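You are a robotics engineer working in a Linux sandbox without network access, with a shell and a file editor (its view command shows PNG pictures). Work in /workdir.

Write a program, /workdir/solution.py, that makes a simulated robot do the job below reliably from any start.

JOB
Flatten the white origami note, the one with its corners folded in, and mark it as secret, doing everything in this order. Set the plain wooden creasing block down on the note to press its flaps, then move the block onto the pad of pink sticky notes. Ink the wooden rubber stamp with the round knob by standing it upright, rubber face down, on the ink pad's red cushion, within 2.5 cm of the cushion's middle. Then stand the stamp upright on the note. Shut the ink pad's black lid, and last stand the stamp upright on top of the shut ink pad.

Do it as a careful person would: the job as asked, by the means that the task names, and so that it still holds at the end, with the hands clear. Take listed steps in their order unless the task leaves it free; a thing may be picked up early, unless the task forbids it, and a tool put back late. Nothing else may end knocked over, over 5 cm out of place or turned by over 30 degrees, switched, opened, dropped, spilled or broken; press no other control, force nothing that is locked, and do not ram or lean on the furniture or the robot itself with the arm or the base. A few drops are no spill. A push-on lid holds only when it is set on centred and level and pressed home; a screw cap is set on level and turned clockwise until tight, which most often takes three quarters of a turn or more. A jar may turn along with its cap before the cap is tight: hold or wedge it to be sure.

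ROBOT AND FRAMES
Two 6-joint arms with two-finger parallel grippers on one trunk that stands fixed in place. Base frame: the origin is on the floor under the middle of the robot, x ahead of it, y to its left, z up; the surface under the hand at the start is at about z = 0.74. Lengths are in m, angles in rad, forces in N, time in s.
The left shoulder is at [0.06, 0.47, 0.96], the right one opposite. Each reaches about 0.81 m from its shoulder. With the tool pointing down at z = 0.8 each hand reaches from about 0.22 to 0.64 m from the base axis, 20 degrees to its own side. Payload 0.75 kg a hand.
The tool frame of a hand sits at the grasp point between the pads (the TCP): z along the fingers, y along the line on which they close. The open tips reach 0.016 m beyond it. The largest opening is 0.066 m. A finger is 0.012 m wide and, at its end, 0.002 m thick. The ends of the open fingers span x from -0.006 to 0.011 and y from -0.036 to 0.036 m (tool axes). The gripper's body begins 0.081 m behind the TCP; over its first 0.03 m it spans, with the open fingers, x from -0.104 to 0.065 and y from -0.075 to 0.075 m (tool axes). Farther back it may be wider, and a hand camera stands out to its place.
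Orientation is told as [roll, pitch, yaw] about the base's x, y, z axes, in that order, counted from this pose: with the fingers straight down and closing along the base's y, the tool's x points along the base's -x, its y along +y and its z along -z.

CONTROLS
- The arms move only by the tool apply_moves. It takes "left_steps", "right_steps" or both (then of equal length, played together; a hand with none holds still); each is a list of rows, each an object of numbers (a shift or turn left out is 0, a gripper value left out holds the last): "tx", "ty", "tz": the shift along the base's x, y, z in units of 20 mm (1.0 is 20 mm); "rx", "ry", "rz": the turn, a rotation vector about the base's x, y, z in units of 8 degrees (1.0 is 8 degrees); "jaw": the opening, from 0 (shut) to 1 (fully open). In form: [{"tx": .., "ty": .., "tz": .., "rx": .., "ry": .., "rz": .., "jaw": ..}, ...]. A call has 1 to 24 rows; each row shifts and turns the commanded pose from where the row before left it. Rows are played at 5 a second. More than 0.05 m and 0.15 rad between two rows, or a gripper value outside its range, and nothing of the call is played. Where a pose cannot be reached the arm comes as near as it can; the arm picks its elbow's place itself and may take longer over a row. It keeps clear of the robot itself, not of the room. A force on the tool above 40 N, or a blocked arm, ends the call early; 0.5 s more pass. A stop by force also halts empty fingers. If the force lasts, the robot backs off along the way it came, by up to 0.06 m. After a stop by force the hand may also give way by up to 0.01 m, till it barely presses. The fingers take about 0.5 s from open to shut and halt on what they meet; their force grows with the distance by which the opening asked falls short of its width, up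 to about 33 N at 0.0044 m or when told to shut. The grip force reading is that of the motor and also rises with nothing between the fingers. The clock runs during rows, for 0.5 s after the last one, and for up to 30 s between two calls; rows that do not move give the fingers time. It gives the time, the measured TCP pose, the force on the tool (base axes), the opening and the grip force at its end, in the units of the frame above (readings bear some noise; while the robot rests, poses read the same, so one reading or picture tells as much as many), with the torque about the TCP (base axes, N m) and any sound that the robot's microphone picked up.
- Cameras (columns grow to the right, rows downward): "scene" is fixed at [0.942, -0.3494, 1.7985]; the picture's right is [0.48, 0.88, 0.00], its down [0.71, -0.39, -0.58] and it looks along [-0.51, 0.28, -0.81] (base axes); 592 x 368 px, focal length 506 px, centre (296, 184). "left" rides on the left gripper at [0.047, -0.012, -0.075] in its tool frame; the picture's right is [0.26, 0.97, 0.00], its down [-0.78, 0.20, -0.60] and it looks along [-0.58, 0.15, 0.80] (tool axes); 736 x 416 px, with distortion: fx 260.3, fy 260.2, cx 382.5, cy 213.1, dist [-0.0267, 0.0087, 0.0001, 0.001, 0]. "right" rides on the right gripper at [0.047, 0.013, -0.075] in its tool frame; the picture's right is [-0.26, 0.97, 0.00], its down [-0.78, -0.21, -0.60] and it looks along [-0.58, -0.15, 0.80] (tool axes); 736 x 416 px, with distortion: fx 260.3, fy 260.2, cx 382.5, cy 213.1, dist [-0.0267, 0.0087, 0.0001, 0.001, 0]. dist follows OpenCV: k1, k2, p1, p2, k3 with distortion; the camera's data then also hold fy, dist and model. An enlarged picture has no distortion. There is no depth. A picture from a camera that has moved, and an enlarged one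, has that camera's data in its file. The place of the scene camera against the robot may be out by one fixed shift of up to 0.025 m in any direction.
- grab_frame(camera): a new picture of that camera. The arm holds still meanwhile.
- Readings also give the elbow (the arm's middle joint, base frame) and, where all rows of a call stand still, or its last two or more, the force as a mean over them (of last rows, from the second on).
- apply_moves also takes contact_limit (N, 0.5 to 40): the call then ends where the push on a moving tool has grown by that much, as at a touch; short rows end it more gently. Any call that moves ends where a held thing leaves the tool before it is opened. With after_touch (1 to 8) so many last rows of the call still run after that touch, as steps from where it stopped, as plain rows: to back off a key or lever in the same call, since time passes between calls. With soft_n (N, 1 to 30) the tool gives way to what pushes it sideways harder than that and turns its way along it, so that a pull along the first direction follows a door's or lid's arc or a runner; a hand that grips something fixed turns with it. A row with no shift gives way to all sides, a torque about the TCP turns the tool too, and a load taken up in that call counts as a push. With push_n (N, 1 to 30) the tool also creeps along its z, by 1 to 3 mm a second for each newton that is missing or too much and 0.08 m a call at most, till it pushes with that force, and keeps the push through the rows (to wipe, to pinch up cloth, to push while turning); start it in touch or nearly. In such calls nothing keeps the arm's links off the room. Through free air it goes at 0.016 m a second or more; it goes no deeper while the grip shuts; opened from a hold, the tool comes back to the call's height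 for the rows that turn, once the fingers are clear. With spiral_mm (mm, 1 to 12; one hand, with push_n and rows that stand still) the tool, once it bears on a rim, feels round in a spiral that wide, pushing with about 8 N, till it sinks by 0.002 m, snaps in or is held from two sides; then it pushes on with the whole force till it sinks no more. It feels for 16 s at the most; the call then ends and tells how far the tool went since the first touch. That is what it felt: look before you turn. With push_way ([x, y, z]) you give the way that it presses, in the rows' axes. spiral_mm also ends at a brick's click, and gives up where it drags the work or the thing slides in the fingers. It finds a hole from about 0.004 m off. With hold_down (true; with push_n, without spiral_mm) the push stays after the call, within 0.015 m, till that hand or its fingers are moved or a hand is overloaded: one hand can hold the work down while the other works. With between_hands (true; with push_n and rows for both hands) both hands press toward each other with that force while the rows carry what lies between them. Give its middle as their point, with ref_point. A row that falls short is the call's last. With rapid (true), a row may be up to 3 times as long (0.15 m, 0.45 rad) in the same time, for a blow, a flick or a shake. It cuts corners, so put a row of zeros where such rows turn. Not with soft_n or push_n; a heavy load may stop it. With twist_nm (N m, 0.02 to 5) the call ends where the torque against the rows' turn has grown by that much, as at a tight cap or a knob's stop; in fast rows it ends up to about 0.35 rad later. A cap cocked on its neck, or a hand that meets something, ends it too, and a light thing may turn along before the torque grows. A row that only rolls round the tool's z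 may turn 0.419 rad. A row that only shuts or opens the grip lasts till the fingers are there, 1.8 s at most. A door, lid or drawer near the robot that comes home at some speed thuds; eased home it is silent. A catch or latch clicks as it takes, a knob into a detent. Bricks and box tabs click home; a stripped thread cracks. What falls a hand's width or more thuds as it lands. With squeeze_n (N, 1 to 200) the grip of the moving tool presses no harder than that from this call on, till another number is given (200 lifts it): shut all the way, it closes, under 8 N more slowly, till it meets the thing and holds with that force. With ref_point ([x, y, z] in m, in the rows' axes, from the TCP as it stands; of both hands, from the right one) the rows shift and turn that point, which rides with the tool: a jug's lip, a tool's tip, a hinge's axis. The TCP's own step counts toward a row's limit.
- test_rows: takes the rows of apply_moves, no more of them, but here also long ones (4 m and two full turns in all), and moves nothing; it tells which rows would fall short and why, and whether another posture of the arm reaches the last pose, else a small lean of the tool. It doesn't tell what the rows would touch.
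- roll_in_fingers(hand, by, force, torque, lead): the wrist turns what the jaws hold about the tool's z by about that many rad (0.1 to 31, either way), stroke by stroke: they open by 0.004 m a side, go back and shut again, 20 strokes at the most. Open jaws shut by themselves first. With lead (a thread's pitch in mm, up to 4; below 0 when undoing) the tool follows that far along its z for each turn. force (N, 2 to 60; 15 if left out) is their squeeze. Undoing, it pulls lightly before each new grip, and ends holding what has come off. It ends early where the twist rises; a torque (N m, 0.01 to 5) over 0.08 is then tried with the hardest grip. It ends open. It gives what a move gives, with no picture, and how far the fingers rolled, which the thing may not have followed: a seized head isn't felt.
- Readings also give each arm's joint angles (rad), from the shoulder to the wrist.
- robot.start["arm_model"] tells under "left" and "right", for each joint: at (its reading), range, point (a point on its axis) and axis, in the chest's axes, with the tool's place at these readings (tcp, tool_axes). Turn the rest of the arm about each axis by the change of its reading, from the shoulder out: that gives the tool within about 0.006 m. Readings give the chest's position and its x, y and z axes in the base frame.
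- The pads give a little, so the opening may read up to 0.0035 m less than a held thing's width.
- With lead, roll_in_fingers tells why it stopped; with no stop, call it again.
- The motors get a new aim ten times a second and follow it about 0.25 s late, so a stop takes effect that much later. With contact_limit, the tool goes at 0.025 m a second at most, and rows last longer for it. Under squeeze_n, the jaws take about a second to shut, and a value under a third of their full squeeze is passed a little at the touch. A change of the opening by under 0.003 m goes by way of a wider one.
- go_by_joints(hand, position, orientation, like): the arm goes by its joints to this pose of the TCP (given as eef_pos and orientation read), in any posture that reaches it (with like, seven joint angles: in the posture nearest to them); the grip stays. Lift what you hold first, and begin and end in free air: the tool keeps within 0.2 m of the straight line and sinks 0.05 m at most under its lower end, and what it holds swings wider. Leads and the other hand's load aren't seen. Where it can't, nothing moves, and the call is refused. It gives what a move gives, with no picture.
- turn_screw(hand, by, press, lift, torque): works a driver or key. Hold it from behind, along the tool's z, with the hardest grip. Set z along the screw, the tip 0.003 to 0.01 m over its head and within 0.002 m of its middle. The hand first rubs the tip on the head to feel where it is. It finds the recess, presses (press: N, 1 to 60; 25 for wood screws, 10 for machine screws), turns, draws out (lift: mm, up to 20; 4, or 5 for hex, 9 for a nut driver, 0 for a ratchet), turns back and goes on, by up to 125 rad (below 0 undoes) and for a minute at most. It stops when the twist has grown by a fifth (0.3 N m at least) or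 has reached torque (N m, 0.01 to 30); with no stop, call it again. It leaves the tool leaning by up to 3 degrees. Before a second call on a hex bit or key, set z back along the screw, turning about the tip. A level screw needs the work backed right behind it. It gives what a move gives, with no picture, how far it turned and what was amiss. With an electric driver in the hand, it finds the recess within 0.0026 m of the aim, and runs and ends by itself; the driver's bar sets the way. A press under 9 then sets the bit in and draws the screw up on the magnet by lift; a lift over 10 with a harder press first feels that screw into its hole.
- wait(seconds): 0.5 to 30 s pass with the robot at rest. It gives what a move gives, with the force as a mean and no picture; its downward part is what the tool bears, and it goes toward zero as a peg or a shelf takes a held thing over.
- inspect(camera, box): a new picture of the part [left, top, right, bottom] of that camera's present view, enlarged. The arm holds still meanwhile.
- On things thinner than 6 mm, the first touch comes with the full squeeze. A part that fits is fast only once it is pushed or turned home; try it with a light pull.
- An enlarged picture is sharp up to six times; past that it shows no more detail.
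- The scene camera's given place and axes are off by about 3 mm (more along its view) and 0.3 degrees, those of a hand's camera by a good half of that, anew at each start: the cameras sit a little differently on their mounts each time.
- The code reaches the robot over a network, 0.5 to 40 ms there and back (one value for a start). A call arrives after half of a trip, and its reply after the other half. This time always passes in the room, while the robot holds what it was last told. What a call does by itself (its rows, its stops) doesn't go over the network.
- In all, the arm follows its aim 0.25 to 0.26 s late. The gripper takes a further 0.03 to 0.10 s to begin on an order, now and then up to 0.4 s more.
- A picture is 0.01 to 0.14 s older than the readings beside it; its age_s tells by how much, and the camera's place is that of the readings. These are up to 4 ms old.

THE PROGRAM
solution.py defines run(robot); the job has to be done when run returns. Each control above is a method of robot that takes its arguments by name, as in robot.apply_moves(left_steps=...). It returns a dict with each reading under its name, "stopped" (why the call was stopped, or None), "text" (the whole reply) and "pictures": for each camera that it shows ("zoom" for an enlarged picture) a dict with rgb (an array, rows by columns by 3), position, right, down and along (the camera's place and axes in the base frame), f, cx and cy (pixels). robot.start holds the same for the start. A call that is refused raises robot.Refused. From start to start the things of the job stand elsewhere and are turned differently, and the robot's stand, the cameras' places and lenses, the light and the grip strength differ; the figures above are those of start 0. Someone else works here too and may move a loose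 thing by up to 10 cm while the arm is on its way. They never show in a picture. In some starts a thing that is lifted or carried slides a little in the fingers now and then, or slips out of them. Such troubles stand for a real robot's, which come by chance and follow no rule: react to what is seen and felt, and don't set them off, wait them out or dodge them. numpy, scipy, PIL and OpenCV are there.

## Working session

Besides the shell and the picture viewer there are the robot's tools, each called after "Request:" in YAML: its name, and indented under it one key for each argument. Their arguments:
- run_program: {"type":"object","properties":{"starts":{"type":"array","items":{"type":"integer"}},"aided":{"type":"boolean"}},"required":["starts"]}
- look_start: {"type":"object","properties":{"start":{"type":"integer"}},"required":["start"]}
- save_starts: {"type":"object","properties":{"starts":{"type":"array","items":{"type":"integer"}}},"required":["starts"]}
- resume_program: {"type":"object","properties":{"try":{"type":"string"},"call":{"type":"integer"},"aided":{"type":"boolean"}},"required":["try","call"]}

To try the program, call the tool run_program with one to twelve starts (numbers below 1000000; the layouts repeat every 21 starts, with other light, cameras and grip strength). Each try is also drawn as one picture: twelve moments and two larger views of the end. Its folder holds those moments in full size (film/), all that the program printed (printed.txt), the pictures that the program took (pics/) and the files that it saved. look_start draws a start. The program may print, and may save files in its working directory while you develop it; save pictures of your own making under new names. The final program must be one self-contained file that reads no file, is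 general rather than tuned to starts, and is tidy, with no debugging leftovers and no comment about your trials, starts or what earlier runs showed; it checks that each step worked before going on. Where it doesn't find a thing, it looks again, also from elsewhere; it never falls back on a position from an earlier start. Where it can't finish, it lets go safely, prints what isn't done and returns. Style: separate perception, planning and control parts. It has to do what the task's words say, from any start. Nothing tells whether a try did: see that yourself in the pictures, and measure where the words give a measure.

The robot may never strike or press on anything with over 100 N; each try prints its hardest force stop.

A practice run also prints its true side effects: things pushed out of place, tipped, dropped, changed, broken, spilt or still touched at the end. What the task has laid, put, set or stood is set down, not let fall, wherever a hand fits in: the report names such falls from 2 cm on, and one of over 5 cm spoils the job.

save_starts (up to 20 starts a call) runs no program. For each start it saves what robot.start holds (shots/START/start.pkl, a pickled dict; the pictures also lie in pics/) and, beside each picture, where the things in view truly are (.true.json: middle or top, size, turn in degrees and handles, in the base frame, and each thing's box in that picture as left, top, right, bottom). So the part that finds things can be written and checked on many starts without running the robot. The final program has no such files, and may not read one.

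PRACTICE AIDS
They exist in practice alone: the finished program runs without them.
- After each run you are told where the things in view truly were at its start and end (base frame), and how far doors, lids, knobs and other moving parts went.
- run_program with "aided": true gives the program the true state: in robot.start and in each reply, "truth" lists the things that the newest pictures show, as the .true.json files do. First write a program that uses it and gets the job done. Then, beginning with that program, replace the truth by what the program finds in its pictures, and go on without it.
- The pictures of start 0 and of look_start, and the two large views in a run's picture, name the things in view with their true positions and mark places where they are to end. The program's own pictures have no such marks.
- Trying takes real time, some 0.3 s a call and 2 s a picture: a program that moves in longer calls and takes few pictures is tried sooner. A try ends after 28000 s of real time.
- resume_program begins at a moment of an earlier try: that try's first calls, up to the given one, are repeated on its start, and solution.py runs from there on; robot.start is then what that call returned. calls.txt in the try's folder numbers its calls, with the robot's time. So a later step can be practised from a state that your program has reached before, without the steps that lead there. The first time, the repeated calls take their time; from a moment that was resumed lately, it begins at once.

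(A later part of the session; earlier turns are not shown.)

```bash
cd /workdir; cat src/b_perception.py
```

```text
# ======================================================================================
# Perception
# ======================================================================================

SURE, CONVINCING = 0.75, 0.92  # scores of a sighting
EDGE_DIRECTIONS = 8
FINEST_SCALE = 1700  # pixels per metre at which outlines are fitted, at most
RESTING = (0.02, 0.02, 1e-4, 1e-4, 1e-4, 0.3)  # spread allowed to a pose: three shifts, three turns
NEAR_HAND = (0.01, 0.01, 0.003, 0.01, 0.01, 0.2)
IN_HAND = (0.006, 0.0015, 0.006, 0.04, 0.3, 0.1)
LOOSE = (0.01, 0.01, 0.01, 0.15, 0.15, 0.15)


class View:
    """A picture without distortion, with its camera's pose (x right, y down, z along the view)."""

    def __init__(self, rgb, focal, centre, pose, robot_parts):
        self.rgb, self.focal, self.centre, self.pose, self.robot_parts = rgb, focal, centre, pose, robot_parts
        self.size = np.array(rgb.shape[1::-1])
        self._reduced = {}

    @classmethod
    def from_picture(cls, picture, robot_parts):
        rgb = np.ascontiguousarray(picture["rgb"], dtype=np.uint8)
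        focal, (cx, cy) = picture["f"], (picture["cx"] - 0.5, picture["cy"] - 0.5)
        if picture.get("dist") is not None:
            lens = np.array([[focal, 0, cx], [0, picture.get("fy", focal), cy], [0, 0, 1]])
            ideal = np.array([[focal, 0, cx], [0, focal, cy], [0, 0, 1]])
            rgb = cv2.undistort(rgb, lens, np.array(picture["dist"], float), None, ideal)
        pose = shift(*picture["position"])
        axes = np.array([picture["right"], picture["down"], picture["along"]]).T
        pose[:3, :3] = Rotation.from_matrix(axes).as_matrix()
        return cls(rgb, focal, np.array([cx, cy]), pose, robot_parts)

    @property
    def eye(self):
        return self.pose[:3, 3]

    def local(self, points):
        return (points - self.eye) @ self.pose[:3, :3]

    def project(self, points):
        local = self.local(points)
        return local[..., :2] / np.maximum(local[..., 2:], 0.005) * self.focal + self.centre

    def frames(self, points, border=3):
        """Whether each point falls within the picture."""
        pixels = self.project(points)
        return ((pixels > border) & (pixels < self.size - 1 - border)).all(-1) & (self.local(points)[..., Z] > 0.02)

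    def shows(self, points, solids):
        """Whether each point is in the picture and hidden neither by the robot nor by the solids."""
        shown = self.frames(points)
        if len(points):
            rays = (points - self.eye) / norm(points - self.eye, axis=1, keepdims=True)
            for solid in self.robot_parts + solids:
                offset = solid.middle - self.eye
                if offset @ offset - max((rays @ offset).max(), 0) ** 2 < solid.radius ** 2:
                    shown &= ~solid.hides(self.eye, points)
        return shown

    def on_level(self, pixel, height):
        ray = self.pose[:3, :3] @ np.append((pixel - self.centre) / self.focal, 1)
        return self.eye + ray * (height - self.eye[Z]) / min(ray[Z], -0.02)

    def scale(self, point):
        """Pixels per metre at a point."""
        return self.focal / max(self.local(point)[Z], 0.08)

    def suited_to(self, point):
        """This view, reduced if it shows the point in more detail than is of use."""
        factor = int(np.ceil(self.scale(point) / FINEST_SCALE))
        if factor == 1:
            return self
        if factor not in self._reduced:
            width, height = self.size // factor
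            rgb = cv2.resize(self.rgb[:height * factor, :width * factor].astype(np.float32), (width, height),
                             interpolation=cv2.INTER_AREA)
            self._reduced[factor] = View(rgb, self.focal / factor, (self.centre + 0.5) / factor - 0.5, None, None)
        view = self._reduced[factor]
        view.pose, view.robot_parts = self.pose, self.robot_parts
        return view

    @property
    def smooth(self):
        return cv2.GaussianBlur(self.rgb.astype(np.float32), (0, 0), 0.8)

    @cached_property
    def colours(self):
        """For each colour, how well each pixel fits it (0 to 255). Hue is used as glare leaves it unchanged."""
        red, green, blue = cv2.split(self.smooth)
        hue = (green - blue) / (np.maximum(red - np.minimum(green, blue), 0) + 4)
        depth = (red - np.minimum(green, blue)) / (red + 8)
        on_desk = (depth > 0.4) & (red > 40) & (hue > 0.15) & (hue < 0.4)
        desk_hue = float(np.clip(np.median(hue[on_desk]), 0.22, 0.35)) if on_desk.mean() > 0.05 else 0.29
        lit, yellow = ramp(red, 10, 25), np.maximum(ramp(hue, 0.7, 0.82), ramp(hue + depth / 2, 0.9, 1))
        fits = {
            "wood": ramp(hue, desk_hue + 0.02, desk_hue + 0.17) * (1 - yellow) * ramp(depth, 0.05, 0.2) * lit,
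            "pink": ramp(hue, 0.2, 0) * ramp(depth, 0.07, 0.15) * ramp(depth, 0.58, 0.45) * ramp(red, 30, 60),
            "red": ramp(hue, 0.18, 0.07) * ramp(depth, 0.3, 0.5) * lit,
            "inked": ramp(hue, 0.16, 0.06) * ramp(depth, 0.12, 0.25) * lit,
            "white": ramp(depth, 0.25, 0.03) * ramp(green, 70, 140),
            "black": ramp(red - blue, 24, 7) * ramp(green, 110, 50) * ramp(depth, 0.5, 0.3),
            "desk": ramp(abs(hue - desk_hue), 0.16, 0.1) * ramp(depth, 0.1, 0.2) * lit,
            "blue": ramp((blue - red) / (blue + 20), 0.15, 0.35),
            "yellow": yellow * ramp(depth, 0.4, 0.6) * lit,
        }
        return {colour: np.uint8(255 * fit + 0.5) for colour, fit in fits.items()}

    @cached_property
    def edges(self):
        """Strength (0 to 255) of the colour edge across each of several directions."""
        shade = np.log(self.smooth + 12)
        dx, dy = cv2.Sobel(shade, -1, 1, 0, scale=0.125), cv2.Sobel(shade, -1, 0, 1, scale=0.125)
        angles = np.arange(EDGE_DIRECTIONS, dtype=np.float32) * np.float32(np.pi / EDGE_DIRECTIONS)
        across = np.array([norm(np.cos(a) * dx + np.sin(a) * dy, axis=2) for a in angles])
        strength = np.maximum(across - np.roll(across, EDGE_DIRECTIONS // 2, 0) - 0.01, 0)
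        return np.uint8(255 * strength / (strength + 0.06) + 0.5)

    def colour_at(self, colour, pixels):
        pixels = np.ascontiguousarray(pixels, np.float32)
        return cv2.remap(self.colours[colour], pixels, None, cv2.INTER_LINEAR, borderMode=cv2.BORDER_REPLICATE) / 255

    def edge_at(self, normals, pixels):
        """Edge strength across each normal, at the row of pixels that belongs to it."""
        direction = np.round(np.arctan2(normals[:, Y], normals[:, X]) / np.pi * EDGE_DIRECTIONS) % EDGE_DIRECTIONS
        pixels = np.clip(pixels, 0, self.size - 1).astype(np.float32)
        pixels[..., Y] += direction[:, None] * self.size[Y]
        return cv2.remap(self.edges.reshape(-1, self.size[X]), pixels, None, cv2.INTER_LINEAR) / 255


@dataclass
class Sighting:
    pose: np.ndarray
    support: float  # share of the outline in view that lies on edges
    fill: float  # how well the colour inside the outline fits
    shown: float  # share of the outline that is in view

    @property
    def score(self):
        return self.support * ramp(self.fill, 0.1, 0.3) * ramp(self.shown, 0.12, 0.32) + 0.1 * self.fill * self.shown

    @property
    def sure(self):
        return self.score > SURE


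@dataclass
class Matches:
    """Outline points (in the shape's frame) with the edges found for them."""
    points: np.ndarray
    normals: np.ndarray
    targets: np.ndarray
    weights: np.ndarray
    fill: float
    shown: float

    def misses(self, view, pose):
        return ((self.targets - view.project(carry(pose, self.points))) * self.normals).sum(1)

    def support(self, view, pose):
        if len(self.points) < 8:
            return 0.0
        return float(np.mean(ramp(abs(self.misses(view, pose)), 2.2, 1.2) * self.weights))


def outline(view, shape, pose, count=90):
    """For each layer of a shape: its colour, points of its outline, and their outward normals in the picture."""
    eye = carry(inv(pose), view.eye)
    rims = []
    for _, solids in shape:
        rims.append([])
        for solid in solids:
            pixels = view.project(carry(pose, solid.corners))
            order = cv2.convexHull(pixels.astype(np.float32), returnPoints=False)[:, 0]
            order = np.append(order, order[0])
            sides = np.diff(pixels[order], axis=0)
            lengths = norm(sides, axis=1) + 1e-9
            normals = sides[:, ::-1] * [1, -1] / lengths[:, None]
            corners = solid.corners[order]
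            walk = np.append(0, np.cumsum(np.minimum(norm(np.diff(corners, axis=0), axis=1),
                                                     lengths / view.scale(carry(pose, solid.middle)))))
            rims[-1].append((corners, walk, normals, (normals * pixels[order[:-1]]).sum(1)))
    spacing = sum(rim[1][-1] for layer in rims for rim in layer) / count
    layers = []
    for (colour, solids), layer in zip(shape, rims):
        found = []
        for corners, walk, normals, _ in layer:
            marks = np.arange(spacing / 2, walk[-1], spacing)
            points = np.column_stack([np.interp(marks, walk, column) for column in corners.T])
            outward = normals[np.searchsorted(walk, marks) - 1]
            beside = view.project(carry(pose, points)) + 1.5 * outward
            free = np.all([(beside @ other.T - offsets).max(1) > 0 for _, _, other, offsets in layer], axis=0)
            found.append(np.hstack([points, outward])[free])
        found = np.vstack(found)
        for other in (solid for _, others in shape if others is not solids for solid in others):
            found = found[~other.hides(eye, found[:, :3])]
        if len(found):
            layers.append((colour, found[:, :3], found[:, 3:]))
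    return layers


def match_edges(view, shape, pose, solids, reach, count=120):
    """Seek, within so many pixels across the outline, the edge at which the shape's colour ends."""
    offsets = np.arange(-reach - 3, reach + 3.1, 0.5)
    rows, fills, total = [np.zeros((0, 8))], [np.zeros(1)], 1
    for colour, points, normals in outline(view, shape, pose, count):
        total += len(points)
        shown = view.shows(carry(pose, points), solids)
        if not shown.any():
            continue
        points, normals = points[shown], normals[shown]
        lines = view.project(carry(pose, points))[:, None] + normals[:, None] * offsets[:, None]
        means = cv2.blur(view.colour_at(colour, lines), (5, 1))
        inside, outside, lines = means[:, 2:-10], means[:, 10:-2], lines[:, 6:-6]
        evidence = inside - outside + view.edge_at(normals, lines)
        best = np.arange(len(points)), np.argmax(evidence - 0.25 * (offsets[6:-6] / reach) ** 2, axis=1)
        rows.append(np.column_stack([points, normals, lines[best], ramp(evidence[best], 0.2, 0.5)]))
        fills.append(inside[:, inside.shape[1] // 2 - 1])
    rows = np.vstack(rows)
    return Matches(rows[:, :3], rows[:, 3:5], rows[:, 5:7], rows[:, 7], float(np.concatenate(fills).mean()),
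                   len(rows) / total)


def refine(view, shape, pose, solids, spread, anchor=None, reaches=(7, 5, 4, 3, 3), count=120):
    """Pull a shape's outline on to the picture's edges. The pose may change by `spread` in the anchor's frame."""
    anchor = shift(*pose[:3, 3]) if anchor is None else anchor
    from_anchor, step = inv(anchor) @ pose, np.zeros(6)
    stiffness = np.diag(4 / np.square(spread))
    for reach in reaches:
        matches = match_edges(view, shape, pose, solids, reach, count)
        if len(matches.points) < 8:
            return Sighting(pose, 0, 0, matches.shown)
        for _ in range(2):
            points = carry(pose, matches.points)
            local = view.local(points)
            along = -(matches.normals * local[:, :2]).sum(1) / local[:, Z]
            pull = np.column_stack([matches.normals, along]) * view.focal / local[:, 2:]
            pull = pull @ view.pose[:3, :3].T @ anchor[:3, :3]
            slopes = np.hstack([pull, np.cross(carry(inv(anchor), points) - step[:3], pull)])
            misses = matches.misses(view, pose)
            weighted = slopes.T * matches.weights / (1 + (3 * misses / reach) ** 2)
            step += np.linalg.solve(weighted @ slopes + stiffness, weighted @ misses - stiffness @ step)
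            pose = anchor @ twist(step) @ from_anchor
    matches = match_edges(view, shape, pose, solids, 4, count)
    return Sighting(pose, matches.support(view, pose), matches.fill, matches.shown)


def outline_evidence(view, colour, pixels, normals, probe):
    """How well an outline fits, for each column of pixels at which its points may lie."""
    across = (normals[:, None] * probe).astype(np.float32)
    inside, outside = view.colour_at(colour, pixels - across), view.colour_at(colour, pixels + across)
    return (inside - outside + view.edge_at(normals, pixels) * (0.4 + 0.4 * inside)).sum(0)


def slide_outline(view, shape, pose, radius, stride, count=60):
    """Slide an outline over the picture by up to so many pixels; gives the best score and its shift."""
    steps = np.arange(-(radius // stride), radius // stride + 1) * stride
    shifts = np.array(np.meshgrid(steps, steps), np.float32).reshape(2, -1).T
    scores, total = np.zeros(len(shifts)), 1
    for colour, points, normals in outline(view, shape, pose, count):
        pixels = view.project(carry(pose, points)).astype(np.float32)[:, None] + shifts
        scores += outline_evidence(view, colour, pixels, normals, stride + 0.5)
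        total += len(points)
    return scores.max() / total, shifts[scores.argmax()]


def best_resting_fit(view, guesses, solids, radius, spread, keep=3):
    """The best fit near any of the guesses, each a shape and a pose that may be off by `radius` on its level."""
    view = view.suited_to(guesses[0][1][:3, 3])
    ranked = []
    for shape, pose in guesses:
        origin = pose[:3, 3]
        span = radius * view.scale(origin)
        score, pixels = slide_outline(view, shape, pose, span, max(1.5, span / 16))
        moved = view.on_level(view.project(origin) + pixels, origin[Z]) - origin
        ranked.append((score, shape, shift(*moved) @ pose))
    ranked.sort(key=lambda entry: -entry[0])
    return max((refine(view, shape, pose, solids, spread) for _, shape, pose in ranked[:keep]),
               key=lambda sighting: sighting.score)


def track(view, world, name, spread=RESTING, pose=None):
    """Look for a thing close to where it is thought to be."""
    pose = world.settled(name) if pose is None else pose
    shape, solids = world.shape(name), world.solids(without=(name, NOTE))
    unmoved = refine(view.suited_to(pose[:3, 3]), shape, pose, solids, spread)
    if unmoved.score > CONVINCING:
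        return unmoved
    guesses = [(shape, spun(pose, angle * DEG)) for angle in (0, -10, 10, -20, 20)]
    return max(unmoved, best_resting_fit(view, guesses, solids, 0.02, spread, keep=2), key=lambda s: s.score)


def work_grid(spacing, height):
< truncated lines 297-457 >
...s + slab(0.008, 0.008, -0.004, 0.004).corners).reshape(-1, 3))]


@dataclass
class Shot:
    """A picture as it was taken: the camera's name, its pose by the readings, and both arms' state."""
    camera: str
    view: View
    read_pose: np.ndarray
    postures: dict
    openings: dict


class Calibration:
    """The zero errors of the arms' joints and the error in the scene camera's pose."""
    JOINT_SPREAD = np.array([2, 1, 1.5, 4, 4, 4]) * DEG
    SCENE_SPREAD = np.array([0.015, 0.015, 0.015, 0.005, 0.005, 0.005])
    PLAY = np.array([0.0015, 0.0015, 0.0015, 0.004, 0.004, 0.004])

    def __init__(self, chains):
        self.chains = chains
        self.offsets = {side: np.zeros(6) for side in chains}
        self.scene_error = np.zeros(6)
        self.doubt = 0.025

    def correction(self, side, posture):
        """Takes a pose on a hand from where it is read to where it is."""
        true, read = self.chains[side].tool([posture + self.offsets[side], posture])
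        return true @ inv(read)

    def camera_pose(self, shot):
        if shot.camera == "scene":
            return shot.read_pose @ twist(self.scene_error)
        return self.correction(shot.camera, shot.postures[shot.camera]) @ shot.read_pose

    def view(self, shot):
        """The shot's view, with the camera and the robot where they truly are."""
        shot.view.pose = self.camera_pose(shot)
        shot.view.robot_parts = []
        for side, chain in self.chains.items():
            solids = chain.solids(shot.postures[side] + self.offsets[side], shot.openings[side])
            own = side == shot.camera
            shot.view.robot_parts += [solid.grown(0.002 if own else self.doubt) for solid in solids]
        return shot.view

    def fit(self, shots, world):
        """Adjust the errors and the things' poses till all pictures agree; gives each arm's agreement."""
        for side in self.chains:
            own = [shot for shot in shots if shot.camera == side]
            rated = []
            for offsets in [self._offsets_from(shot, world) for shot in own]:
                self.offsets[side] = offsets
                rated.append((np.mean([self._agreement(shot, world) for shot in own]), offsets))
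            self.offsets[side] = max(rated, key=lambda entry: entry[0])[1]
        for reach in (12, 8, 5, 3):
            self._adjust(shots, world, reach)
        self.doubt = 0.008
        return {side: np.mean([self._agreement(shot, world) for shot in shots if shot.camera == side])
                for side in self.chains}

    @staticmethod
    def _layout(view, world):
        """All things before a camera, as one shape in the base frame."""
        return [(colour, [solid.moved(pose) for solid in solids]) for name, pose in world.poses.items()
                if view.frames(pose[:3, 3], border=-150) for colour, solids in world.shape(name)]

    def _agreement(self, shot, world):
        view = self.view(shot)
        layout = self._layout(view, world)
        if not layout:
            return 0.0
        found = refine(view, layout, np.eye(4), [], self.PLAY * 2, view.pose, (8, 5, 3), 300)
        return found.support * ramp(found.fill, 0.1, 0.4)

    def _offsets_from(self, shot, world):
        """Joint errors that make one hand picture agree with the layout."""
        side, posture = shot.camera, shot.postures[shot.camera]
        self.offsets[side] = np.zeros(6)
        view, tool = self.view(shot), self.chains[side].tool(posture)
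        layout = self._layout(view, world)
        if not layout:
            return np.zeros(6)
        wrist = tool @ shift(0, 0, -self.chains[side].hand)
        swing, roll = np.arange(-12, 12.1, 1) * DEG, np.arange(-16, 16.1, 1) * DEG
        poses = (wrist @ turn(Z, roll[:, None, None]) @ turn(X, swing[:, None]) @ turn(Y, swing) @ inv(wrist))
        poses = poses.reshape(-1, 4, 4)
        scores = np.zeros(len(poses))
        for colour, points, normals in outline(view, layout, np.eye(4), 160):
            batches = (view.project(spread_over(batch, points)).swapaxes(0, 1) for batch in np.array_split(poses, 16))
            scores += np.concatenate([outline_evidence(view, colour, pixels, normals, 4) for pixels in batches])
        guesses = []
        for _ in range(4):
            guesses.append(poses[scores.argmax()])
            scores[abs(poses - guesses[-1])[:, :3, :3].max((1, 2)) < 3.5 * DEG] = -np.inf
        found = max((refine(view, layout, pose, [], LOOSE, tool, (14, 11, 8, 6, 4, 3), 300) for pose in guesses),
                    key=lambda sighting: sighting.support * sighting.shown * sighting.fill)
        offsets = self.chains[side].solve(inv(found.pose) @ tool) - posture
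        return np.clip(offsets, -4 * self.JOINT_SPREAD, 4 * self.JOINT_SPREAD)

    def _adjust(self, shots, world, reach):
        """One round of a joint least-squares fit to the edges within so many pixels of the outlines."""
        sides, poses = list(self.chains), dict(world.poses)
        matched = []
        for shot in shots:
            view, seen = self.view(shot), {}
            for name, pose in poses.items():
                if view.frames(pose[:3, 3], border=-150):
                    matches = match_edges(view, world.shape(name), pose, world.solids(without=(name, NOTE)), reach, 60)
                    if matches.fill > 0.2 and matches.weights.sum() > 0.5 * len(matches.weights) + 3:
                        seen[name] = matches
            matched.append(seen)

        def misses(values):
            errors = values[3 * len(poses):].reshape(-1, 6)
            for (name, pose), (x, y, yaw) in zip(poses.items(), values.reshape(-1, 3)):
                world.poses[name] = shift(x, y, 0) @ pose @ turn(Z, yaw)
            self.scene_error, self.offsets = errors[0].copy(), dict(zip(sides, errors[1:3].copy()))
            rows = [errors[0] / self.SCENE_SPREAD, errors[1:3] / self.JOINT_SPREAD, errors[3:] / self.PLAY]
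            for shot, seen, play in zip(shots, matched, errors[3:]):
                shot.view.pose = self.camera_pose(shot) @ twist(play * (shot.camera != "scene"))
                for name, matches in seen.items():
                    pixels = matches.misses(shot.view, world.poses[name])
                    rows.append(matches.weights * np.arcsinh(4 * pixels / reach) * reach / 8)
            return np.concatenate([row.ravel() for row in rows])

        start = np.concatenate([np.zeros(3 * len(poses)), self.scene_error, *self.offsets.values(),
                                np.zeros(6 * len(shots))])
        misses(least_squares(misses, start, x_scale=0.01, max_nfev=3).x)


ZOOM_FIELD = {NOTE: 0.32, PAD: 0.2, STICKY: 0.14, STAMP: 0.14, BLOCK: 0.14, POT: 0.22}
LID_ANGLES = np.r_[0, 30:181:10] * DEG


class Eyes:
    """Keeps the world in step with what the cameras show."""

    def __init__(self, rig, world):
        self.shoot, self.calibration, self.world = rig.shoot, rig.calibration, world

    def view(self, camera):
        return self.calibration.view(self.shoot(camera))

    def zoom(self, shot, name, pose):
        """An enlarged picture of a thing's place in a shot."""
        view, middle = self.calibration.view(shot), carry(pose, [0, 0, 0.025])
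        height = np.clip(view.scale(middle) * ZOOM_FIELD[name], view.size[Y] / 6, view.size[Y])
        half = view.size * height / view.size[Y] / 2
        centre = np.clip(view.project(middle), half, view.size - half)
        return self.shoot(shot.camera, np.append(centre - half, centre + half))

    def confirm(self, view, name, spread=RESTING):
        """Whether the view shows a thing about where it should be; if so, its pose is brought up to date."""
        if name not in self.world.poses:
            return False
        sighting = track(view, self.world, name, spread)
        if sighting.sure:
            self.world.poses[name] = sighting.pose
        return sighting.sure

    def seek(self, shot, name, upright=False):
        """Search a shot for a thing and check the likely places enlarged. Gives the enlargement that shows it."""
        spread = RESTING if shot.camera == "scene" else NEAR_HAND
        lies = (False, True) if name in (BLOCK, STAMP) and not upright else (False,)
        best, pose, proof = SURE, None, None
        for candidate in search(self.calibration.view(shot), self.world, name, spread)[:4]:
            if best < CONVINCING and candidate.score > 0.25:
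                closer = self.zoom(shot, name, candidate.pose)
                for toppled in lies:
                    found = search_at(self.calibration.view(closer), self.world, name, candidate.pose, spread, toppled)
                    score = found.score - surprise(self.world, name, found.pose)
                    if score > best and (found.shown > 0.55 or found.score > 0.95):
                        best, pose, proof = score, found.pose, closer
                    if best > 1:
                        break
        if proof:
            self.world.poses[name] = pose
        return proof

    def cross_check(self, shots):
        """Find the pencil pot and what is still missing; the wooden things, easily mistaken, need two witnesses."""
        views = [self.calibration.view(shot) for shot in shots]
        pot = find_pencil_pot(views, self.world)
        if pot is not None:
            closer = self.calibration.view(self.zoom(self.shoot("scene"), POT, pot @ shift(0, 0, 0.08)))
            self.world.clutter = pot_solids(views + [closer], pot)
        for name in [name for name in THINGS if name in (STAMP, BLOCK) or name not in self.world.poses]:
            self.world.poses[name] = consensus(views, self.world, name)
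            if self.world.poses[name] is None:
                del self.world.poses[name]

    def locate(self, name, side=None):
        """Find a thing, first by a hand's camera if one is near. False if no camera shows it from where it stands."""
        near = self.shoot(side) if side else None
        if name == NOTE and name in self.world.poses:
            self.read_note_colour(filter(None, (self.shoot("scene"), near)))
        if near and self.confirm(self.calibration.view(near), name, NEAR_HAND):
            return True
        scene = self.shoot("scene")
        known = self.world.poses.get(name)
        found = (known is not None and self.confirm(self.calibration.view(self.zoom(scene, name, known)), name)
                 or known is not None and name in (NOTE, STICKY) and self.glimpse(name, side) > 0.15
                 or self.seek(scene, name) or near and self.seek(near, name)
                 or known is not None and name == PAD and self.read_lid(side))
        if found and near:
            self.confirm(self.calibration.view(near), name, NEAR_HAND)
        return bool(found)

    def close_views(self, name, side):
        """Views of a thing's last place: the scene camera's enlarged, and that of a hand if one is near."""
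        pose = self.world.poses[name]
        shots = [self.zoom(self.shoot("scene"), name, pose)] + ([self.shoot(side)] if side else [])
        return [self.calibration.view(shot).suited_to(pose[:3, 3]) for shot in shots]

    def glimpse(self, name, side):
        """How far the little that shows of a hidden thing speaks for (above 0) or against its last place."""
        pose, solids = self.world.settled(name), self.world.solids(without=(name, NOTE))
        seen = [refine(view, self.world.shape(name), pose, solids, NEAR_HAND) for view in self.close_views(name, side)]
        fitting = sum(part.shown * part.support for part in seen if part.fill > 0.2 and gap(part.pose, pose) < 0.012)
        return 4 * fitting - 3 * sum(part.shown for part in seen)

    def review(self):
        """Find again whatever the scene camera no longer shows at its place; gives what is still missing."""
        view, missing = self.view("scene"), [name for name in THINGS if name not in self.world.poses]
        for name, pose in list(self.world.poses.items()):
            seen = refine(view, self.world.shape(name), pose, self.world.solids(without=(name, NOTE)), RESTING)
            if seen.shown > 0.4 and (not seen.sure or gap(seen.pose, pose) > 0.008) and not self.locate(name):
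                missing.append(name)
        return missing

    def in_hand(self, side, name, tool, grasp):
        """The tool's pose in the frame of the thing that it holds."""
        sighting = find_in_hand(self.view(side), self.world, name, tool, grasp)
        return inv(sighting.pose) @ tool if sighting.sure else grasp

    def read_lid(self, side=None):
        """Bring the lid's angle up to date; False if it cannot be seen."""
        pose, solids = self.world.settled(PAD), self.world.solids(without=(PAD, NOTE))
        views = self.close_views(PAD, side)
        scores = np.array([[refine(view, pad_shape(angle), pose, solids, NEAR_HAND, reaches=(14, 10, 7, 5, 3)).score
                            for view in views] for angle in LID_ANGLES])
        best = (scores.mean(1) + 0.05 * np.isclose(LID_ANGLES, self.world.lid_angle)).argmax()
        if scores[best].max() > SURE:
            self.world.lid_angle = LID_ANGLES[best]
        return scores[best].max() > SURE

    def read_block_side(self, side):
        """See which of its faces the block lies on; one view alone may mistake that."""
        pose, solids = self.world.settled(BLOCK), self.world.solids(without=(BLOCK, NOTE))
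        place, views, rated = pose @ inv(nearest_rest(BLOCK, pose)), self.close_views(BLOCK, side), []
        for rest, heading in product(resting_poses(BLOCK, False) + resting_poses(BLOCK, True), (0, np.pi)):
            guesses = [(SHAPES[BLOCK], place @ turn(Z, heading) @ rest)]
            seen = [best_resting_fit(view, guesses, solids, 0.015, NEAR_HAND) for view in views]
            doubt = 0.03 * (lean(rest) > 0) + 0.03 * differ(guesses[0][1], pose, 0.02, 25 * DEG)
            rated.append((np.mean([part.score for part in seen]) - doubt, max(seen, key=lambda part: part.score).pose))
        self.world.poses[BLOCK] = max(rated, key=lambda entry: entry[0])[1]

    def read_note_colour(self, shots):
        """See whether the note has taken the ink's colour."""
        spots, votes = carry(self.world.poses[NOTE], NOTE_SHEET.skin(0.02)), {"white": 0, "inked": 0}
        for view in map(self.calibration.view, shots):
            shown = view.shows(spots, self.world.solids(without=(NOTE,)))
            for colour in votes:
                votes[colour] += view.colour_at(colour, view.project(spots)[None])[0] @ shown
        if max(votes.values()) > 5:
            self.world.note_colour = max(votes, key=votes.get)

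    def bare_desk(self, spots):
        """For each spot, the share of its surroundings that the scene camera shows as bare desk."""
        view = self.view("scene")
        around = spots[:, None] + [(x, y, 0) for x, y in product(np.linspace(-0.05, 0.05, 7), repeat=2)]
        return (view.colour_at("desk", view.project(around)) * view.frames(around)).mean(1)
```

```bash
cd /workdir; ls runs/030_start117; grep -n -i "refus" runs/030_start117/calls.txt | head; wc -l runs/030_start117/calls.txt; sed -n 1,3p runs/030_start117/calls.txt; grep -n "rapid" runs/030_start117/calls.txt | head; sed -n 297,458p src/b_perception.py
```

```text
calls.txt
film
film.png
pics
printed.txt
solution.py
315 runs/030_start117/calls.txt
1 0.1 s grab_frame
2 2.8 s apply_moves
3 4.9 s apply_moves
    xs, ys = (np.arange(low, high, spacing) for low, high in WORK_AREA)
    return np.stack(np.broadcast_arrays(xs[:, None], ys, height), axis=-1)


# For each thing: telling colour, width of its patch, how far the patch may lie from the origin, step of turn.
SEARCH = {NOTE: ("white", 0.09, 0.07, 6), PAD: ("red", 0.04, 0.07, 12), STICKY: ("pink", 0.05, 0.04, 12),
          STAMP: ("wood", 0.03, 0.035, 15), BLOCK: ("wood", 0.03, 0.035, 12)}
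SYMMETRY = {STICKY: 90, STAMP: 180}
FARTHEST_MOVE = 0.17  # from where a thing was last seen


def colour_patches(view, world, name, count=6):
    """Places in the work area where the view shows a patch of a thing's colour."""
    colour, width, radius, _ = SEARCH[name]
    colour, spacing = world.note_colour if name == NOTE else colour, 0.004
    grid = work_grid(spacing, DESK_Z + 0.012)
    pixels, framed = view.project(grid), view.frames(grid)
    if name in world.poses:
        framed &= norm(grid - world.poses[name][:3, 3], axis=2) < FARTHEST_MOVE + radius
    if name in (PAD, STICKY) and NOTE in world.poses:
        framed &= NOTE_SHEET.distance(carry(inv(world.poses[NOTE]), grid) * [1, 1, 0]) > 0.001
    tint, blur = view.colour_at(colour, pixels) * framed, width / spacing / 3
    heat = cv2.GaussianBlur(tint, (0, 0), blur)
    if colour == "wood":
        wide = cv2.getStructuringElement(cv2.MORPH_ELLIPSE, (int(0.075 / spacing) | 1,) * 2)
        heat -= cv2.morphologyEx(heat, cv2.MORPH_OPEN, wide)
    places = []
    while len(places) < count and heat.max() > 0.15:
        place = grid[np.unravel_index(heat.argmax(), heat.shape)]
        heat[norm(grid - place, axis=2) < 1.3 * radius] = 0
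        places.append(shift(*place))
    return places


def plausible(view, world, name, pose):
    """Whether a wooden thing can be at a pose: clear of the other one, and wood-coloured to its middle."""
    other = {STAMP: BLOCK, BLOCK: STAMP}.get(name)
    if other is None:
        return True
    core = np.vstack([(solid.corners + solid.middle) / 2 for solid in solids_of(SHAPES[name], pose)])
    core = core[view.shows(core, world.solids(without=(name, NOTE)))]
    return (len(core) > 0 and view.colour_at("wood", view.project(core)[None]).mean() > 0.25
            and (other not in world.poses or gap(world.poses[other], pose) > 0.03))


def surprise(world, name, pose):
    """By how much more a sighting must score if it shows a thing tipped over or turned far round."""
    if name in (BLOCK, STAMP):
        return (0.15 if name == BLOCK else 0.05) * (lean(pose) > 25 * DEG)
    return 0.25 * (name != STICKY and norm(turn_between(world.poses.get(name, pose), pose)) > 60 * DEG)


def search_at(view, world, name, place, spread=RESTING, toppled=False):
    """Look for a thing, turned any way, around a place."""
    _, _, radius, step = SEARCH[name]
    angles = np.arange(0, 360 if toppled else SYMMETRY.get(name, 360), step) * DEG
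    level = world.support(place[:3, 3])[1] if name in (STAMP, BLOCK) else DESK_Z
    guesses = [(world.shape(name), shift(*place[:2, 3], level) @ turn(Z, angle) @ rest)
               for angle in angles for rest in resting_poses(name, toppled)]
    found = best_resting_fit(view, guesses, world.solids(without=(name, NOTE)), radius, spread)
    if 0.4 < found.score < CONVINCING:
        found = track(view, world, name, spread, found.pose)
    return found if plausible(view, world, name, found.pose) else replace(found, support=found.support / 2)


def search(view, world, name, spread=RESTING, toppled=False):
    """Sightings of a thing anywhere in the work area, the likeliest first."""
    found = []
    for place in colour_patches(view, world, name):
        found.append(search_at(view, world, name, place, spread, toppled))
        if found[-1].score > 0.97 and name not in (STAMP, BLOCK):
            break
    return sorted(found, key=lambda sighting: -sighting.score)


def consensus(views, world, name):
    """The pose of a thing on which most views agree; None unless two of them do."""
    solids = world.solids(without=(name, NOTE))

    def votes(pose):
        found = [refine(view.suited_to(pose[:3, 3]), world.shape(name), pose, solids, RESTING) for view in views]
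        return sum(sighting.score for sighting in found if sighting.sure and gap(sighting.pose, pose) < 0.012)

    rated = [(votes(world.poses[name]), world.poses[name])] if name in world.poses else [(0, None)]
    if rated[0][0] < 2.5:
        rated += [(votes(sighting.pose), sighting.pose) for view in views
                  for sighting in search(view, world, name)[:2] if sighting.sure]
    most, pose = max(rated, key=lambda entry: entry[0])
    return pose if most > 2 * SURE else None


def find_in_hand(view, world, name, tool, grasp):
    """Look for a held thing; `grasp` is the tool's pose in the thing's frame as last known."""
    view = view.suited_to(carry(tool, [0, 0, 0.02]))
    shape, ranked = world.shape(name), []
    swings = np.arange(-90, 91, 7.5) if name == STAMP else np.arange(-30, 31, 7.5)
    for swing, slide in product(swings, (-0.005, 0, 0.005, 0.01)):
        pose = tool @ shift(0, 0, slide) @ turn(Y, swing * DEG) @ inv(grasp)
        matches = match_edges(view, shape, pose, [], 5, 70)
        ranked.append((matches.weights.sum() * matches.fill / 70 - 0.001 * abs(swing), pose))
    ranked.sort(key=lambda entry: -entry[0])
    guesses = [tool @ inv(grasp)] + [pose for _, pose in ranked[:4]]
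    return max((refine(view, shape, pose, [], IN_HAND, tool, (9, 7, 5, 4, 3, 3)) for pose in guesses),
               key=lambda sighting: sighting.score)


def pot_evidence(view, feet):
    """For each foot point, how clearly the view shows the rim and the sides of a pencil pot standing there."""
    toward = np.arctan2(*(view.eye - feet)[:, 1::-1].T)[:, None]
    rim, front = np.linspace(0, 2 * np.pi, 20, endpoint=False), np.linspace(-1.1, 1.1, 5)
    side = np.arccos(np.minimum(POT_RADIUS / norm((view.eye - feet)[:, :2], axis=1), 1))[:, None]
    angles = toward + np.hstack([np.tile(np.r_[rim, front], (len(feet), 1)), side * np.repeat([-1, 1], 4)])
    heights = POT_HEIGHT * np.r_[np.ones(20), np.zeros(5), np.tile([0.2, 0.4, 0.6, 0.8], 2)]
    around = np.stack([np.cos(angles), np.sin(angles), np.zeros_like(angles)], axis=-1)
    points = feet[:, None] + (POT_RADIUS - 0.001) * around + heights[:, None] * [0, 0, 1]
    tangents = np.cross([0, 0, 1], around)
    tangents[:, 25:] = 0, 0, 1
    pixels = view.project(points).reshape(-1, 2)
    normals = (view.project(points + 0.001 * tangents).reshape(-1, 2) - pixels)[:, ::-1] * [1, -1]
    direction = np.round(np.arctan2(normals[:, Y], normals[:, X]) / np.pi * EDGE_DIRECTIONS).astype(int)
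    slack = 2 * int(0.002 * view.scale(feet.mean(0))) + 3
    edges = np.array([cv2.GaussianBlur(cv2.dilate(layer, np.ones((slack, slack))), (3, 3), 0) for layer in view.edges])
    column, row = np.clip(np.round(pixels), 0, view.size - 1).astype(int).T
    along, crosswise = (edges[(direction + quarter) % EDGE_DIRECTIONS, row, column].reshape(angles.shape) / 255
                        for quarter in (0, EDGE_DIRECTIONS // 2))
    strength = np.minimum(along - 0.5 * crosswise, 0.35) / 0.35
    shown = view.shows(feet + [0, 0, POT_HEIGHT], []) * view.frames(points).mean(1)
    return (strength * view.frames(points)).mean(1) * (shown > 0), shown


def find_pencil_pot(views, world):
    """The pose of the one tall obstacle on the desk; None if there is none."""
    feet = work_grid(0.005, DESK_Z).reshape(-1, 3)
    for pose in world.poses.values():
        feet = feet[norm(feet[:, :2] - pose[:2, 3], axis=1) > 0.045]
    scores, batches = np.zeros(len(feet)), 8
    for first in range(batches):
        strength, shown = np.sum([pot_evidence(view, feet[first::batches]) for view in views], axis=0)
        scores[first::batches] = (strength + 0.2) / (shown + 1)
    return shift(*feet[scores.argmax()]) if scores.max() > 0.3 else None


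def seen_through(view, points):
    """Whether the view shows none of the pencils' colours at each point or close around it."""
    width = 2 * int(0.008 * view.scale(points.mean(0))) + 1
    vivid = cv2.blur(np.max([view.colours[colour] for colour in ("red", "yellow", "blue")], axis=0), (width, width))
    column, row = np.clip(np.round(view.project(points)), 0, view.size - 1).astype(int).T
    return view.shows(points, []) & (vivid[row, column] < 10)


def pot_solids(views, pose):
    """The pot, and the room taken by every way of leaning out of it that no view rules out for a pencil."""
    heights = np.append(np.linspace(POT_HEIGHT, PENCIL_HEIGHT - 0.03, 8), PENCIL_HEIGHT)
    pencil = np.column_stack([0.49 * heights - 0.023, np.zeros_like(heights), heights])
    pencils = spread_over(pose @ turn(Z, np.arange(0, 360, 10) * DEG), pencil)
    painted = pencils[:, :-1].reshape(-1, 3)
    possible = np.all([seen_through(view, painted).reshape(len(pencils), -1).mean(1) < 0.6 for view in views], axis=0)
    possible |= np.roll(possible, 1) | np.roll(possible, -1) | ~possible.any()
    ends = pencils[possible][:, [0, -1]].reshape(-1, 1, 3)
    return [lathe(((POT_RADIUS, 0), (POT_RADIUS, POT_HEIGHT)), 12).moved(pose),
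            Convex((ends + slab(0.008, 0.008, -0.004, 0.004).corners).reshape(-1, 3))]
```

```bash
cd /workdir; awk '{printf "%s:%s:%s ", $1,$2,substr($4,1,5)} END{print ""}' runs/030_start117/calls.txt | fold -w 200; grep -v -E "apply_moves$|grab_frame$|inspect$|wait$" runs/030_start117/calls.txt; cat dev/hook.py | head -80
```

```text
1:0.1:grab_ 2:2.8:apply 3:4.9:apply 4:4.9:grab_ 5:5.9:inspe 6:6.7:inspe 7:7.0:inspe 8:7.5:inspe 9:7.6:inspe 10:8.4:inspe 11:8.6:inspe 12:12.1:apply 13:12.1:grab_ 14:16.1:apply 15:16.1:grab_ 16:18.2:ap
ply 17:18.2:grab_ 18:20.7:apply 19:24.5:apply 20:24.5:grab_ 21:29.8:apply 22:30.6:apply 23:30.6:grab_ 24:33.6:apply 25:33.6:grab_ 26:42.5:apply 27:42.5:grab_ 28:42.5:grab_ 29:45.8:grab_ 30:45.8:inspe 
31:63.5:grab_ 32:63.6:grab_ 33:63.7:inspe 34:63.8:grab_ 35:63.8:inspe 36:64.6:inspe 37:65.3:inspe 38:65.9:inspe 39:66.5:inspe 40:72.3:apply 41:72.3:grab_ 42:73.9:apply 43:73.9:grab_ 44:74.9:apply 45:7
6.6:apply 46:76.6:grab_ 47:78.2:apply 48:79.5:apply 49:81.2:apply 50:81.2:grab_ 51:85.2:apply 52:85.2:grab_ 53:85.3:grab_ 54:85.3:grab_ 55:87.1:apply 56:87.1:grab_ 57:87.2:grab_ 58:87.2:grab_ 59:88.3:
apply 60:89.8:apply 61:92.1:apply 62:93.8:apply 63:96.0:apply 64:97.5:wait 65:97.5:grab_ 66:97.7:grab_ 67:97.7:grab_ 68:97.9:grab_ 69:108.7:apply 70:112.9:apply 71:112.9:grab_ 72:114.5:apply 73:114.5:
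grab_ 74:115.7:apply 75:117.6:apply 76:117.6:grab_ 77:118.6:apply 78:119.5:apply 79:120.8:apply 80:122.2:apply 81:123.9:apply 82:123.9:grab_ 83:129.0:apply 84:129.0:grab_ 85:129.2:grab_ 86:134.4:apply
 87:135.9:apply 88:138.5:apply 89:140.2:apply 90:142.3:apply 91:146.7:apply 92:146.7:grab_ 93:146.8:grab_ 94:146.8:inspe 95:161.2:apply 96:161.2:grab_ 97:162.8:apply 98:162.8:grab_ 99:164.0:apply 100:
165.7:apply 101:165.7:grab_ 102:167.1:apply 103:168.4:apply 104:170.1:apply 105:170.1:grab_ 106:175.1:apply 107:175.1:grab_ 108:175.2:grab_ 109:176.6:apply 110:178.3:apply 111:179.2:apply 112:180.1:ap
ply 113:181.1:apply 114:181.8:apply 115:184.3:apply 116:186.0:apply 117:187.3:apply 118:188.8:wait 119:188.8:grab_ 120:188.9:grab_ 121:189.0:grab_ 122:193.7:apply 123:197.0:apply 124:197.0:grab_ 125:1
98.4:apply 126:198.4:grab_ 127:199.6:apply 128:201.3:apply 129:201.3:grab_ 130:202.7:apply 131:204.2:apply 132:205.5:apply 133:207.2:apply 134:207.2:grab_ 135:212.8:apply 136:215.6:apply 137:215.6:gra
b_ 138:215.7:grab_ 139:215.8:grab_ 140:215.8:inspe 141:217.3:apply 142:218.8:apply 143:219.7:apply 144:220.6:apply 145:221.5:apply 146:222.4:apply 147:223.2:apply 148:225.7:apply 149:227.0:apply 150:2
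28.7:apply 151:230.2:wait 152:230.2:grab_ 153:230.3:grab_ 154:230.4:grab_ 155:230.4:grab_ 156:230.5:inspe 157:230.6:grab_ 158:230.6:inspe 159:233.0:apply 160:233.0:grab_ 161:234.0:apply 162:234.0:grab
_ 163:235.1:apply 164:236.8:apply 165:236.8:grab_ 166:238.4:apply 167:239.8:apply 168:241.1:apply 169:241.1:grab_ 170:246.0:apply 171:246.0:grab_ 172:246.2:grab_ 173:246.2:grab_ 174:247.7:apply 175:24
9.8:apply 176:250.9:apply 177:250.9:grab_ 178:251.0:grab_ 179:251.1:grab_ 180:252.6:apply 181:257.6:apply 182:258.7:apply 183:260.2:apply 184:261.1:apply 185:262.1:apply 186:263.0:apply 187:263.9:appl
y 188:264.6:apply 189:267.7:apply 190:269.0:apply 191:270.3:apply 192:275.3:apply 193:275.3:grab_ 194:275.4:grab_ 195:275.4:grab_ 196:275.4:inspe 197:275.6:grab_ 198:275.6:inspe 199:279.9:apply 200:27
9.9:grab_ 201:281.1:apply 202:281.1:grab_ 203:282.2:apply 204:284.0:apply 205:284.0:grab_ 206:285.6:apply 207:286.9:apply 208:288.2:apply 209:288.2:grab_ 210:293.0:apply 211:293.0:grab_ 212:293.2:grab
_ 213:293.2:grab_ 214:294.3:apply 215:294.3:grab_ 216:294.6:grab_ 217:294.6:grab_ 218:296.6:apply 219:297.6:apply 220:297.6:grab_ 221:297.8:grab_ 222:297.8:grab_ 223:299.2:apply 224:301.9:apply 225:30
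3.6:apply 226:304.8:apply 227:306.3:wait 228:306.3:grab_ 229:306.4:grab_ 230:306.4:inspe 231:306.5:grab_ 232:306.5:grab_ 233:306.7:grab_ 234:306.8:grab_ 235:306.8:inspe 236:307.5:inspe 237:308.1:inspe
 238:308.7:grab_ 239:308.7:inspe 240:313.9:apply 241:317.0:apply 242:317.0:grab_ 243:318.7:apply 244:319.8:apply 245:320.7:apply 246:322.0:apply 247:326.5:apply 248:327.6:apply 249:329.1:apply 250:330
.1:apply 251:331.0:apply 252:331.7:apply 253:333.4:apply 254:334.9:apply 255:334.9:grab_ 256:334.9:inspe 257:334.9:grab_ 258:335.6:grab_ 259:335.7:grab_ 260:335.7:grab_ 261:335.7:inspe 262:335.9:grab_
 263:335.9:inspe 264:339.9:apply 265:345.0:apply 266:345.0:grab_ 267:346.1:apply 268:346.1:grab_ 269:347.3:apply 270:349.1:apply 271:349.1:grab_ 272:351.0:apply 273:352.3:apply 274:354.1:apply 275:354
.1:grab_ 276:359.7:apply 277:361.8:apply 278:361.8:grab_ 279:362.1:grab_ 280:363.3:apply 281:364.6:apply 282:366.3:apply 283:367.2:apply 284:368.1:apply 285:369.1:apply 286:370.0:apply 287:370.7:apply
 288:372.6:apply 289:373.9:apply 290:375.6:apply 291:377.1:wait 292:377.1:grab_ 293:377.2:grab_ 294:377.4:grab_ 295:377.4:inspe 296:381.0:apply 297:381.0:grab_ 298:381.0:inspe 299:381.1:grab_ 300:381.
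1:inspe 301:381.2:grab_ 302:381.2:inspe 303:381.4:inspe 304:381.5:grab_ 305:381.5:inspe 306:381.6:grab_ 307:381.6:inspe 308:381.8:inspe 309:385.3:apply 310:385.3:grab_ 311:385.4:grab_ 312:385.5:inspe 
313:385.6:grab_ 314:385.6:inspe 315:389.0:apply 


# ---- development trace ----
import pickle as _pk, time as _tm, traceback as _tb, copy as _cp
_L=[];_T={};_F=[];_st={'n':0,'pic':0,'clock':0}
def _say(*a): _F.append(f"{_st['clock']:6.1f} c{_st['n']} p{_st['pic']} "+' '.join(str(x) for x in a))
def _mm(v): return np.round(np.asarray(v)*1e3,1).tolist()
def _dg(v): return np.round(np.degrees(v),1).tolist()
def _tp(t):
    if 'own_corners' in t:
        oc=np.array(t['own_corners']);x=oc[2]-oc[3];yaw=np.arctan2(x[1],x[0]);m=(oc[2]+oc[3])/2
        if (np.array(t['centre'])-m)@turn(Z,yaw)[:3,1]<0: yaw+=np.pi
        return shift(m[0],m[1],0.74)@turn(Z,yaw)@shift(0,.001,0)
    return shift(t['centre'][0],t['centre'][1],t['foot_top_z'][0])@turn(Z,t['yaw']*DEG)
def _err(n,p):
    if n not in _T or p is None: return ''
    t=_tp(_T[n]);sym={STICKY:90,STAMP:180}.get(n,360)
    return f"err {_mm(p[:3,3]-t[:3,3])} yaw {(np.degrees(turn_between(t,p)[2])+sym/2)%sym-sym/2:.0f} lean {np.degrees(lean(p)):.0f}/{_T[n].get('tilt')}"
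def _wrap(o,n,post=None,pre=None):
    f=o[n] if isinstance(o,dict) else getattr(o,n)
    def g(*a,**k):
        c=pre(*a,**k) if pre else None
        t=_tm.process_time();r=f(*a,**k);_st['dt']=_tm.process_time()-t
        if post:
            try: post(r,c,*a,**k)
            except Exception: _say('HOOK',_tb.format_exc())
        return r
    if isinstance(o,dict): o[n]=g
    else: setattr(o,n,g)
def _call(r,c,s,control,**k):
    _st['n']+=1;_st['clock']=r.get('clock',_st['clock'])
    for t in r.get('truth',[]):
        n=t['name']
        if n in _T and not (n in (BLOCK,STAMP) and any(norm(a.tool[:3,3]-t['centre'])<0.04 and a.opening<0.04 for a in s.arms.values())) and 'centre' in t:
            d=(_tp(t)[:3,3]-_tp(_T[n])[:3,3])[:2] if n==NOTE else np.subtract(t['centre'],_T[n]['centre'])
            if norm(d)>(0.009 if n in(BLOCK,STAMP) else 0.0039) and (n in THINGS or n in('pencil pot','eraser','tape dispenser','pencil')): _say('MOVED',n,_mm(d),control)
        _T[n]=t
    if r.get('pictures'): _st['pic']+=1
    _L.append(dict(kind='call',control=control,args=k,reply={x:y for x,y in r.items() if x not in('truth','pictures')},slack={h:a.slack.copy() for h,a in s.arms.items()},ctx=_st.get('ctx'),truth={n:_T[n] for n in THINGS if n in _T}))
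    snd=[(x,y) for x,y in r.items() if 'sound' in x or 'hear' in x]
    if snd or r.get('stopped'): _say('EVENT',snd,r.get('stopped'))
_wrap(Rig,'call',_call)
def _shoot(r,c,s,camera,part=None):
    r.view.tag=(_st['pic'],camera+('Z' if part is not None else ''))
    _L.append(dict(kind='shot',id=_st['pic'],camera=camera,rgb=r.view.rgb,focal=r.view.focal,centre=r.view.centre,read_pose=r.read_pose,postures=r.postures,openings=r.openings,truth=dict(_T)))
_wrap(Rig,'shoot',_shoot)
def _vs(v): return dict(id=v.tag[0],pose=v.pose,parts=[(x.corners,x.planes,x.radius) for x in v.robot_parts])
def _ws(w): return dict(poses=dict(w.poses),lid=w.lid_angle,colour=w.note_colour,clutter=[x.corners for x in w.clutter])
def _sg(fn):
    def post(r,c,view,world,name,*a,**k):
        _st['depth']-=1
        if _st['depth'] or not hasattr(view,'tag'): return
        _L.append(dict(kind=fn,view=_vs(view),world=_ws(world),name=name,a=a,k=k,res=(r.pose,r.support,r.fill,r.shown)))
        if fn!='search_at' or view.tag[1][-1]=='Z': _say('  ',fn,view.tag,name[-5:],f'{r.score:.2f} (s{r.support:.2f} f{r.fill:.2f} v{r.shown:.2f})',_err(name,r.pose),'T' if k.get('toppled') else '',
            f"d {_mm((inv(a[0])@r.pose@a[1])[:3,3])} {_dg(turn_between(np.eye(4),inv(a[0])@r.pose@a[1]))}" if fn=='find_in_hand' else '','' if r.sure else 'UNSURE')
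    def pre(*a,**k): _st['depth']=_st.get('depth',0)+1
    _wrap(globals(),fn,post,pre)
for _n in('track','search_at','find_in_hand'): _sg(_n)
def _fol(r,c,s,p,pace,**k):
    t=s.chain.tool(np.atleast_2d(p)[-1]);_L.append(dict(kind='follow',side=s.side,target=np.atleast_2d(p)[-1]-s.offsets,start=c[1],end=s.reading))
    _say('    mv',s.side[0],'by',_mm(t[:3,3]-c[0][:3,3]),'miss',_mm(s.tool[:3,3]-t[:3,3]),_dg(norm(turn_between(t,s.tool))),'z',_mm(s.tool[2,3]-.74),'F',s.rig.readings[s.side+'_contact_force'],'op',_mm(s.opening),*k)
_wrap(Arm,'follow',_fol,lambda s,*a,**k:(s.tool,s.reading))
def _under(s,t): return [(_mm(_T[n]['foot_top_z'][0]-.74+t[2,3]-s.tool[2,3]),_T[n]['tilt']) for n in (BLOCK,STAMP) if n in _T and norm(s.tool[:3,3]-_T[n]['centre'])<.04]
_wrap(Arm,'let_go_at',None,lambda s,t,o:_say('LETGO true underside',_under(s,t)))
_wrap(Arm,'dab',None,lambda s,t,b:_say('DAB true underside',_under(s,t)))
_wrap(Arm,'grip_rising',lambda r,c,s,*a:_say('GRIP',_mm(s.opening)))
_wrap(Arm,'set_opening',lambda r,c,s,o,**k:_say('    jaw',s.side[0],o,'->',_mm(s.opening),s.rig.readings[s.side+'_gripper_force'],'drift',_mm(s.tool[:3,3]-c[:3,3])),lambda s,*a,**k:s.tool)
_wrap(Arm,'lower_till_borne',lambda r,c,s,t,**k:(_st.update(ctx=None),_say('   borne at',_mm(s.tool[:3,3]-t[:3,3]))),lambda *a,**k:_st.update(ctx='lower'))
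_wrap(Calibration,'fit',lambda r,c,s,shots,w:_say('CAL',np.round(list(r.values()),2),{h:_dg(o) for h,o in s.offsets.items()},_mm(s.scene_error),f"{_st['dt']:.0f}s",[_err(n,p) for n,p in w.poses.items()]))
_wrap(globals(),'pot_solids',lambda r,c,*a:_say('POT',_mm(r[0].middle[:2]-_T.get('pencil pot',{}).get('centre',[0,0])[:2]),[int(1e3*((r[1].corners-r[0].middle)@turn(Z,a*np.pi/4)[:3,0]).max()) for a in range(8)]))
_wrap(globals(),'consensus',lambda r,c,v,w,n:_say('CONS',n,_err(n,r),r is None,f"{_st['dt']:.0f}s"))
_wrap(Planner,'transfer',lambda r,c,s,n,t,*a,**k:_say('PLAN',n,'->',t,r.side,f'cost {r.cost:.1f} tilt {np.degrees(np.arccos(-r.grasp[2,2])):.0f} side {np.degrees(np.arcsin(r.grasp[2,1])):.0f} x{(r.grasp@[0,0,.008,1])[0]*1e3*(n==BLOCK):.0f}','' if r.stopover is None else f'STOPOVER {_mm(r.stopover[:2,3])}'))
_wrap(Eyes,'read_lid',lambda r,c,s,*a:_say('STATE',a,r,s.world.note_colour,_dg(s.world.lid_angle),_T.get('ink pad lid',{}).get('now')))
_wrap(Eyes,'glimpse',lambda r,c,s,*a:_say('GLIMPSE',a,round(r,2)))
_wrap(globals(),'best_resting_fit',lambda r,c,*a,**k:_st.setdefault('fits',[]).append(r.score))
_wrap(Eyes,'read_block_side',lambda r,c,s,*a:_say('SIDE',_err(BLOCK,s.world.poses[BLOCK]).split(']')[-1],[' '.join(f'{x*100:.0f}' for x in row) for row in np.reshape(_st['fits'],(6,2,2)).max(1).T]),lambda *a:_st.update(fits=[]))
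_print=print
def print(*a): _say('PRINT',*a);_print(*a)
_run=run
def run(robot):
```

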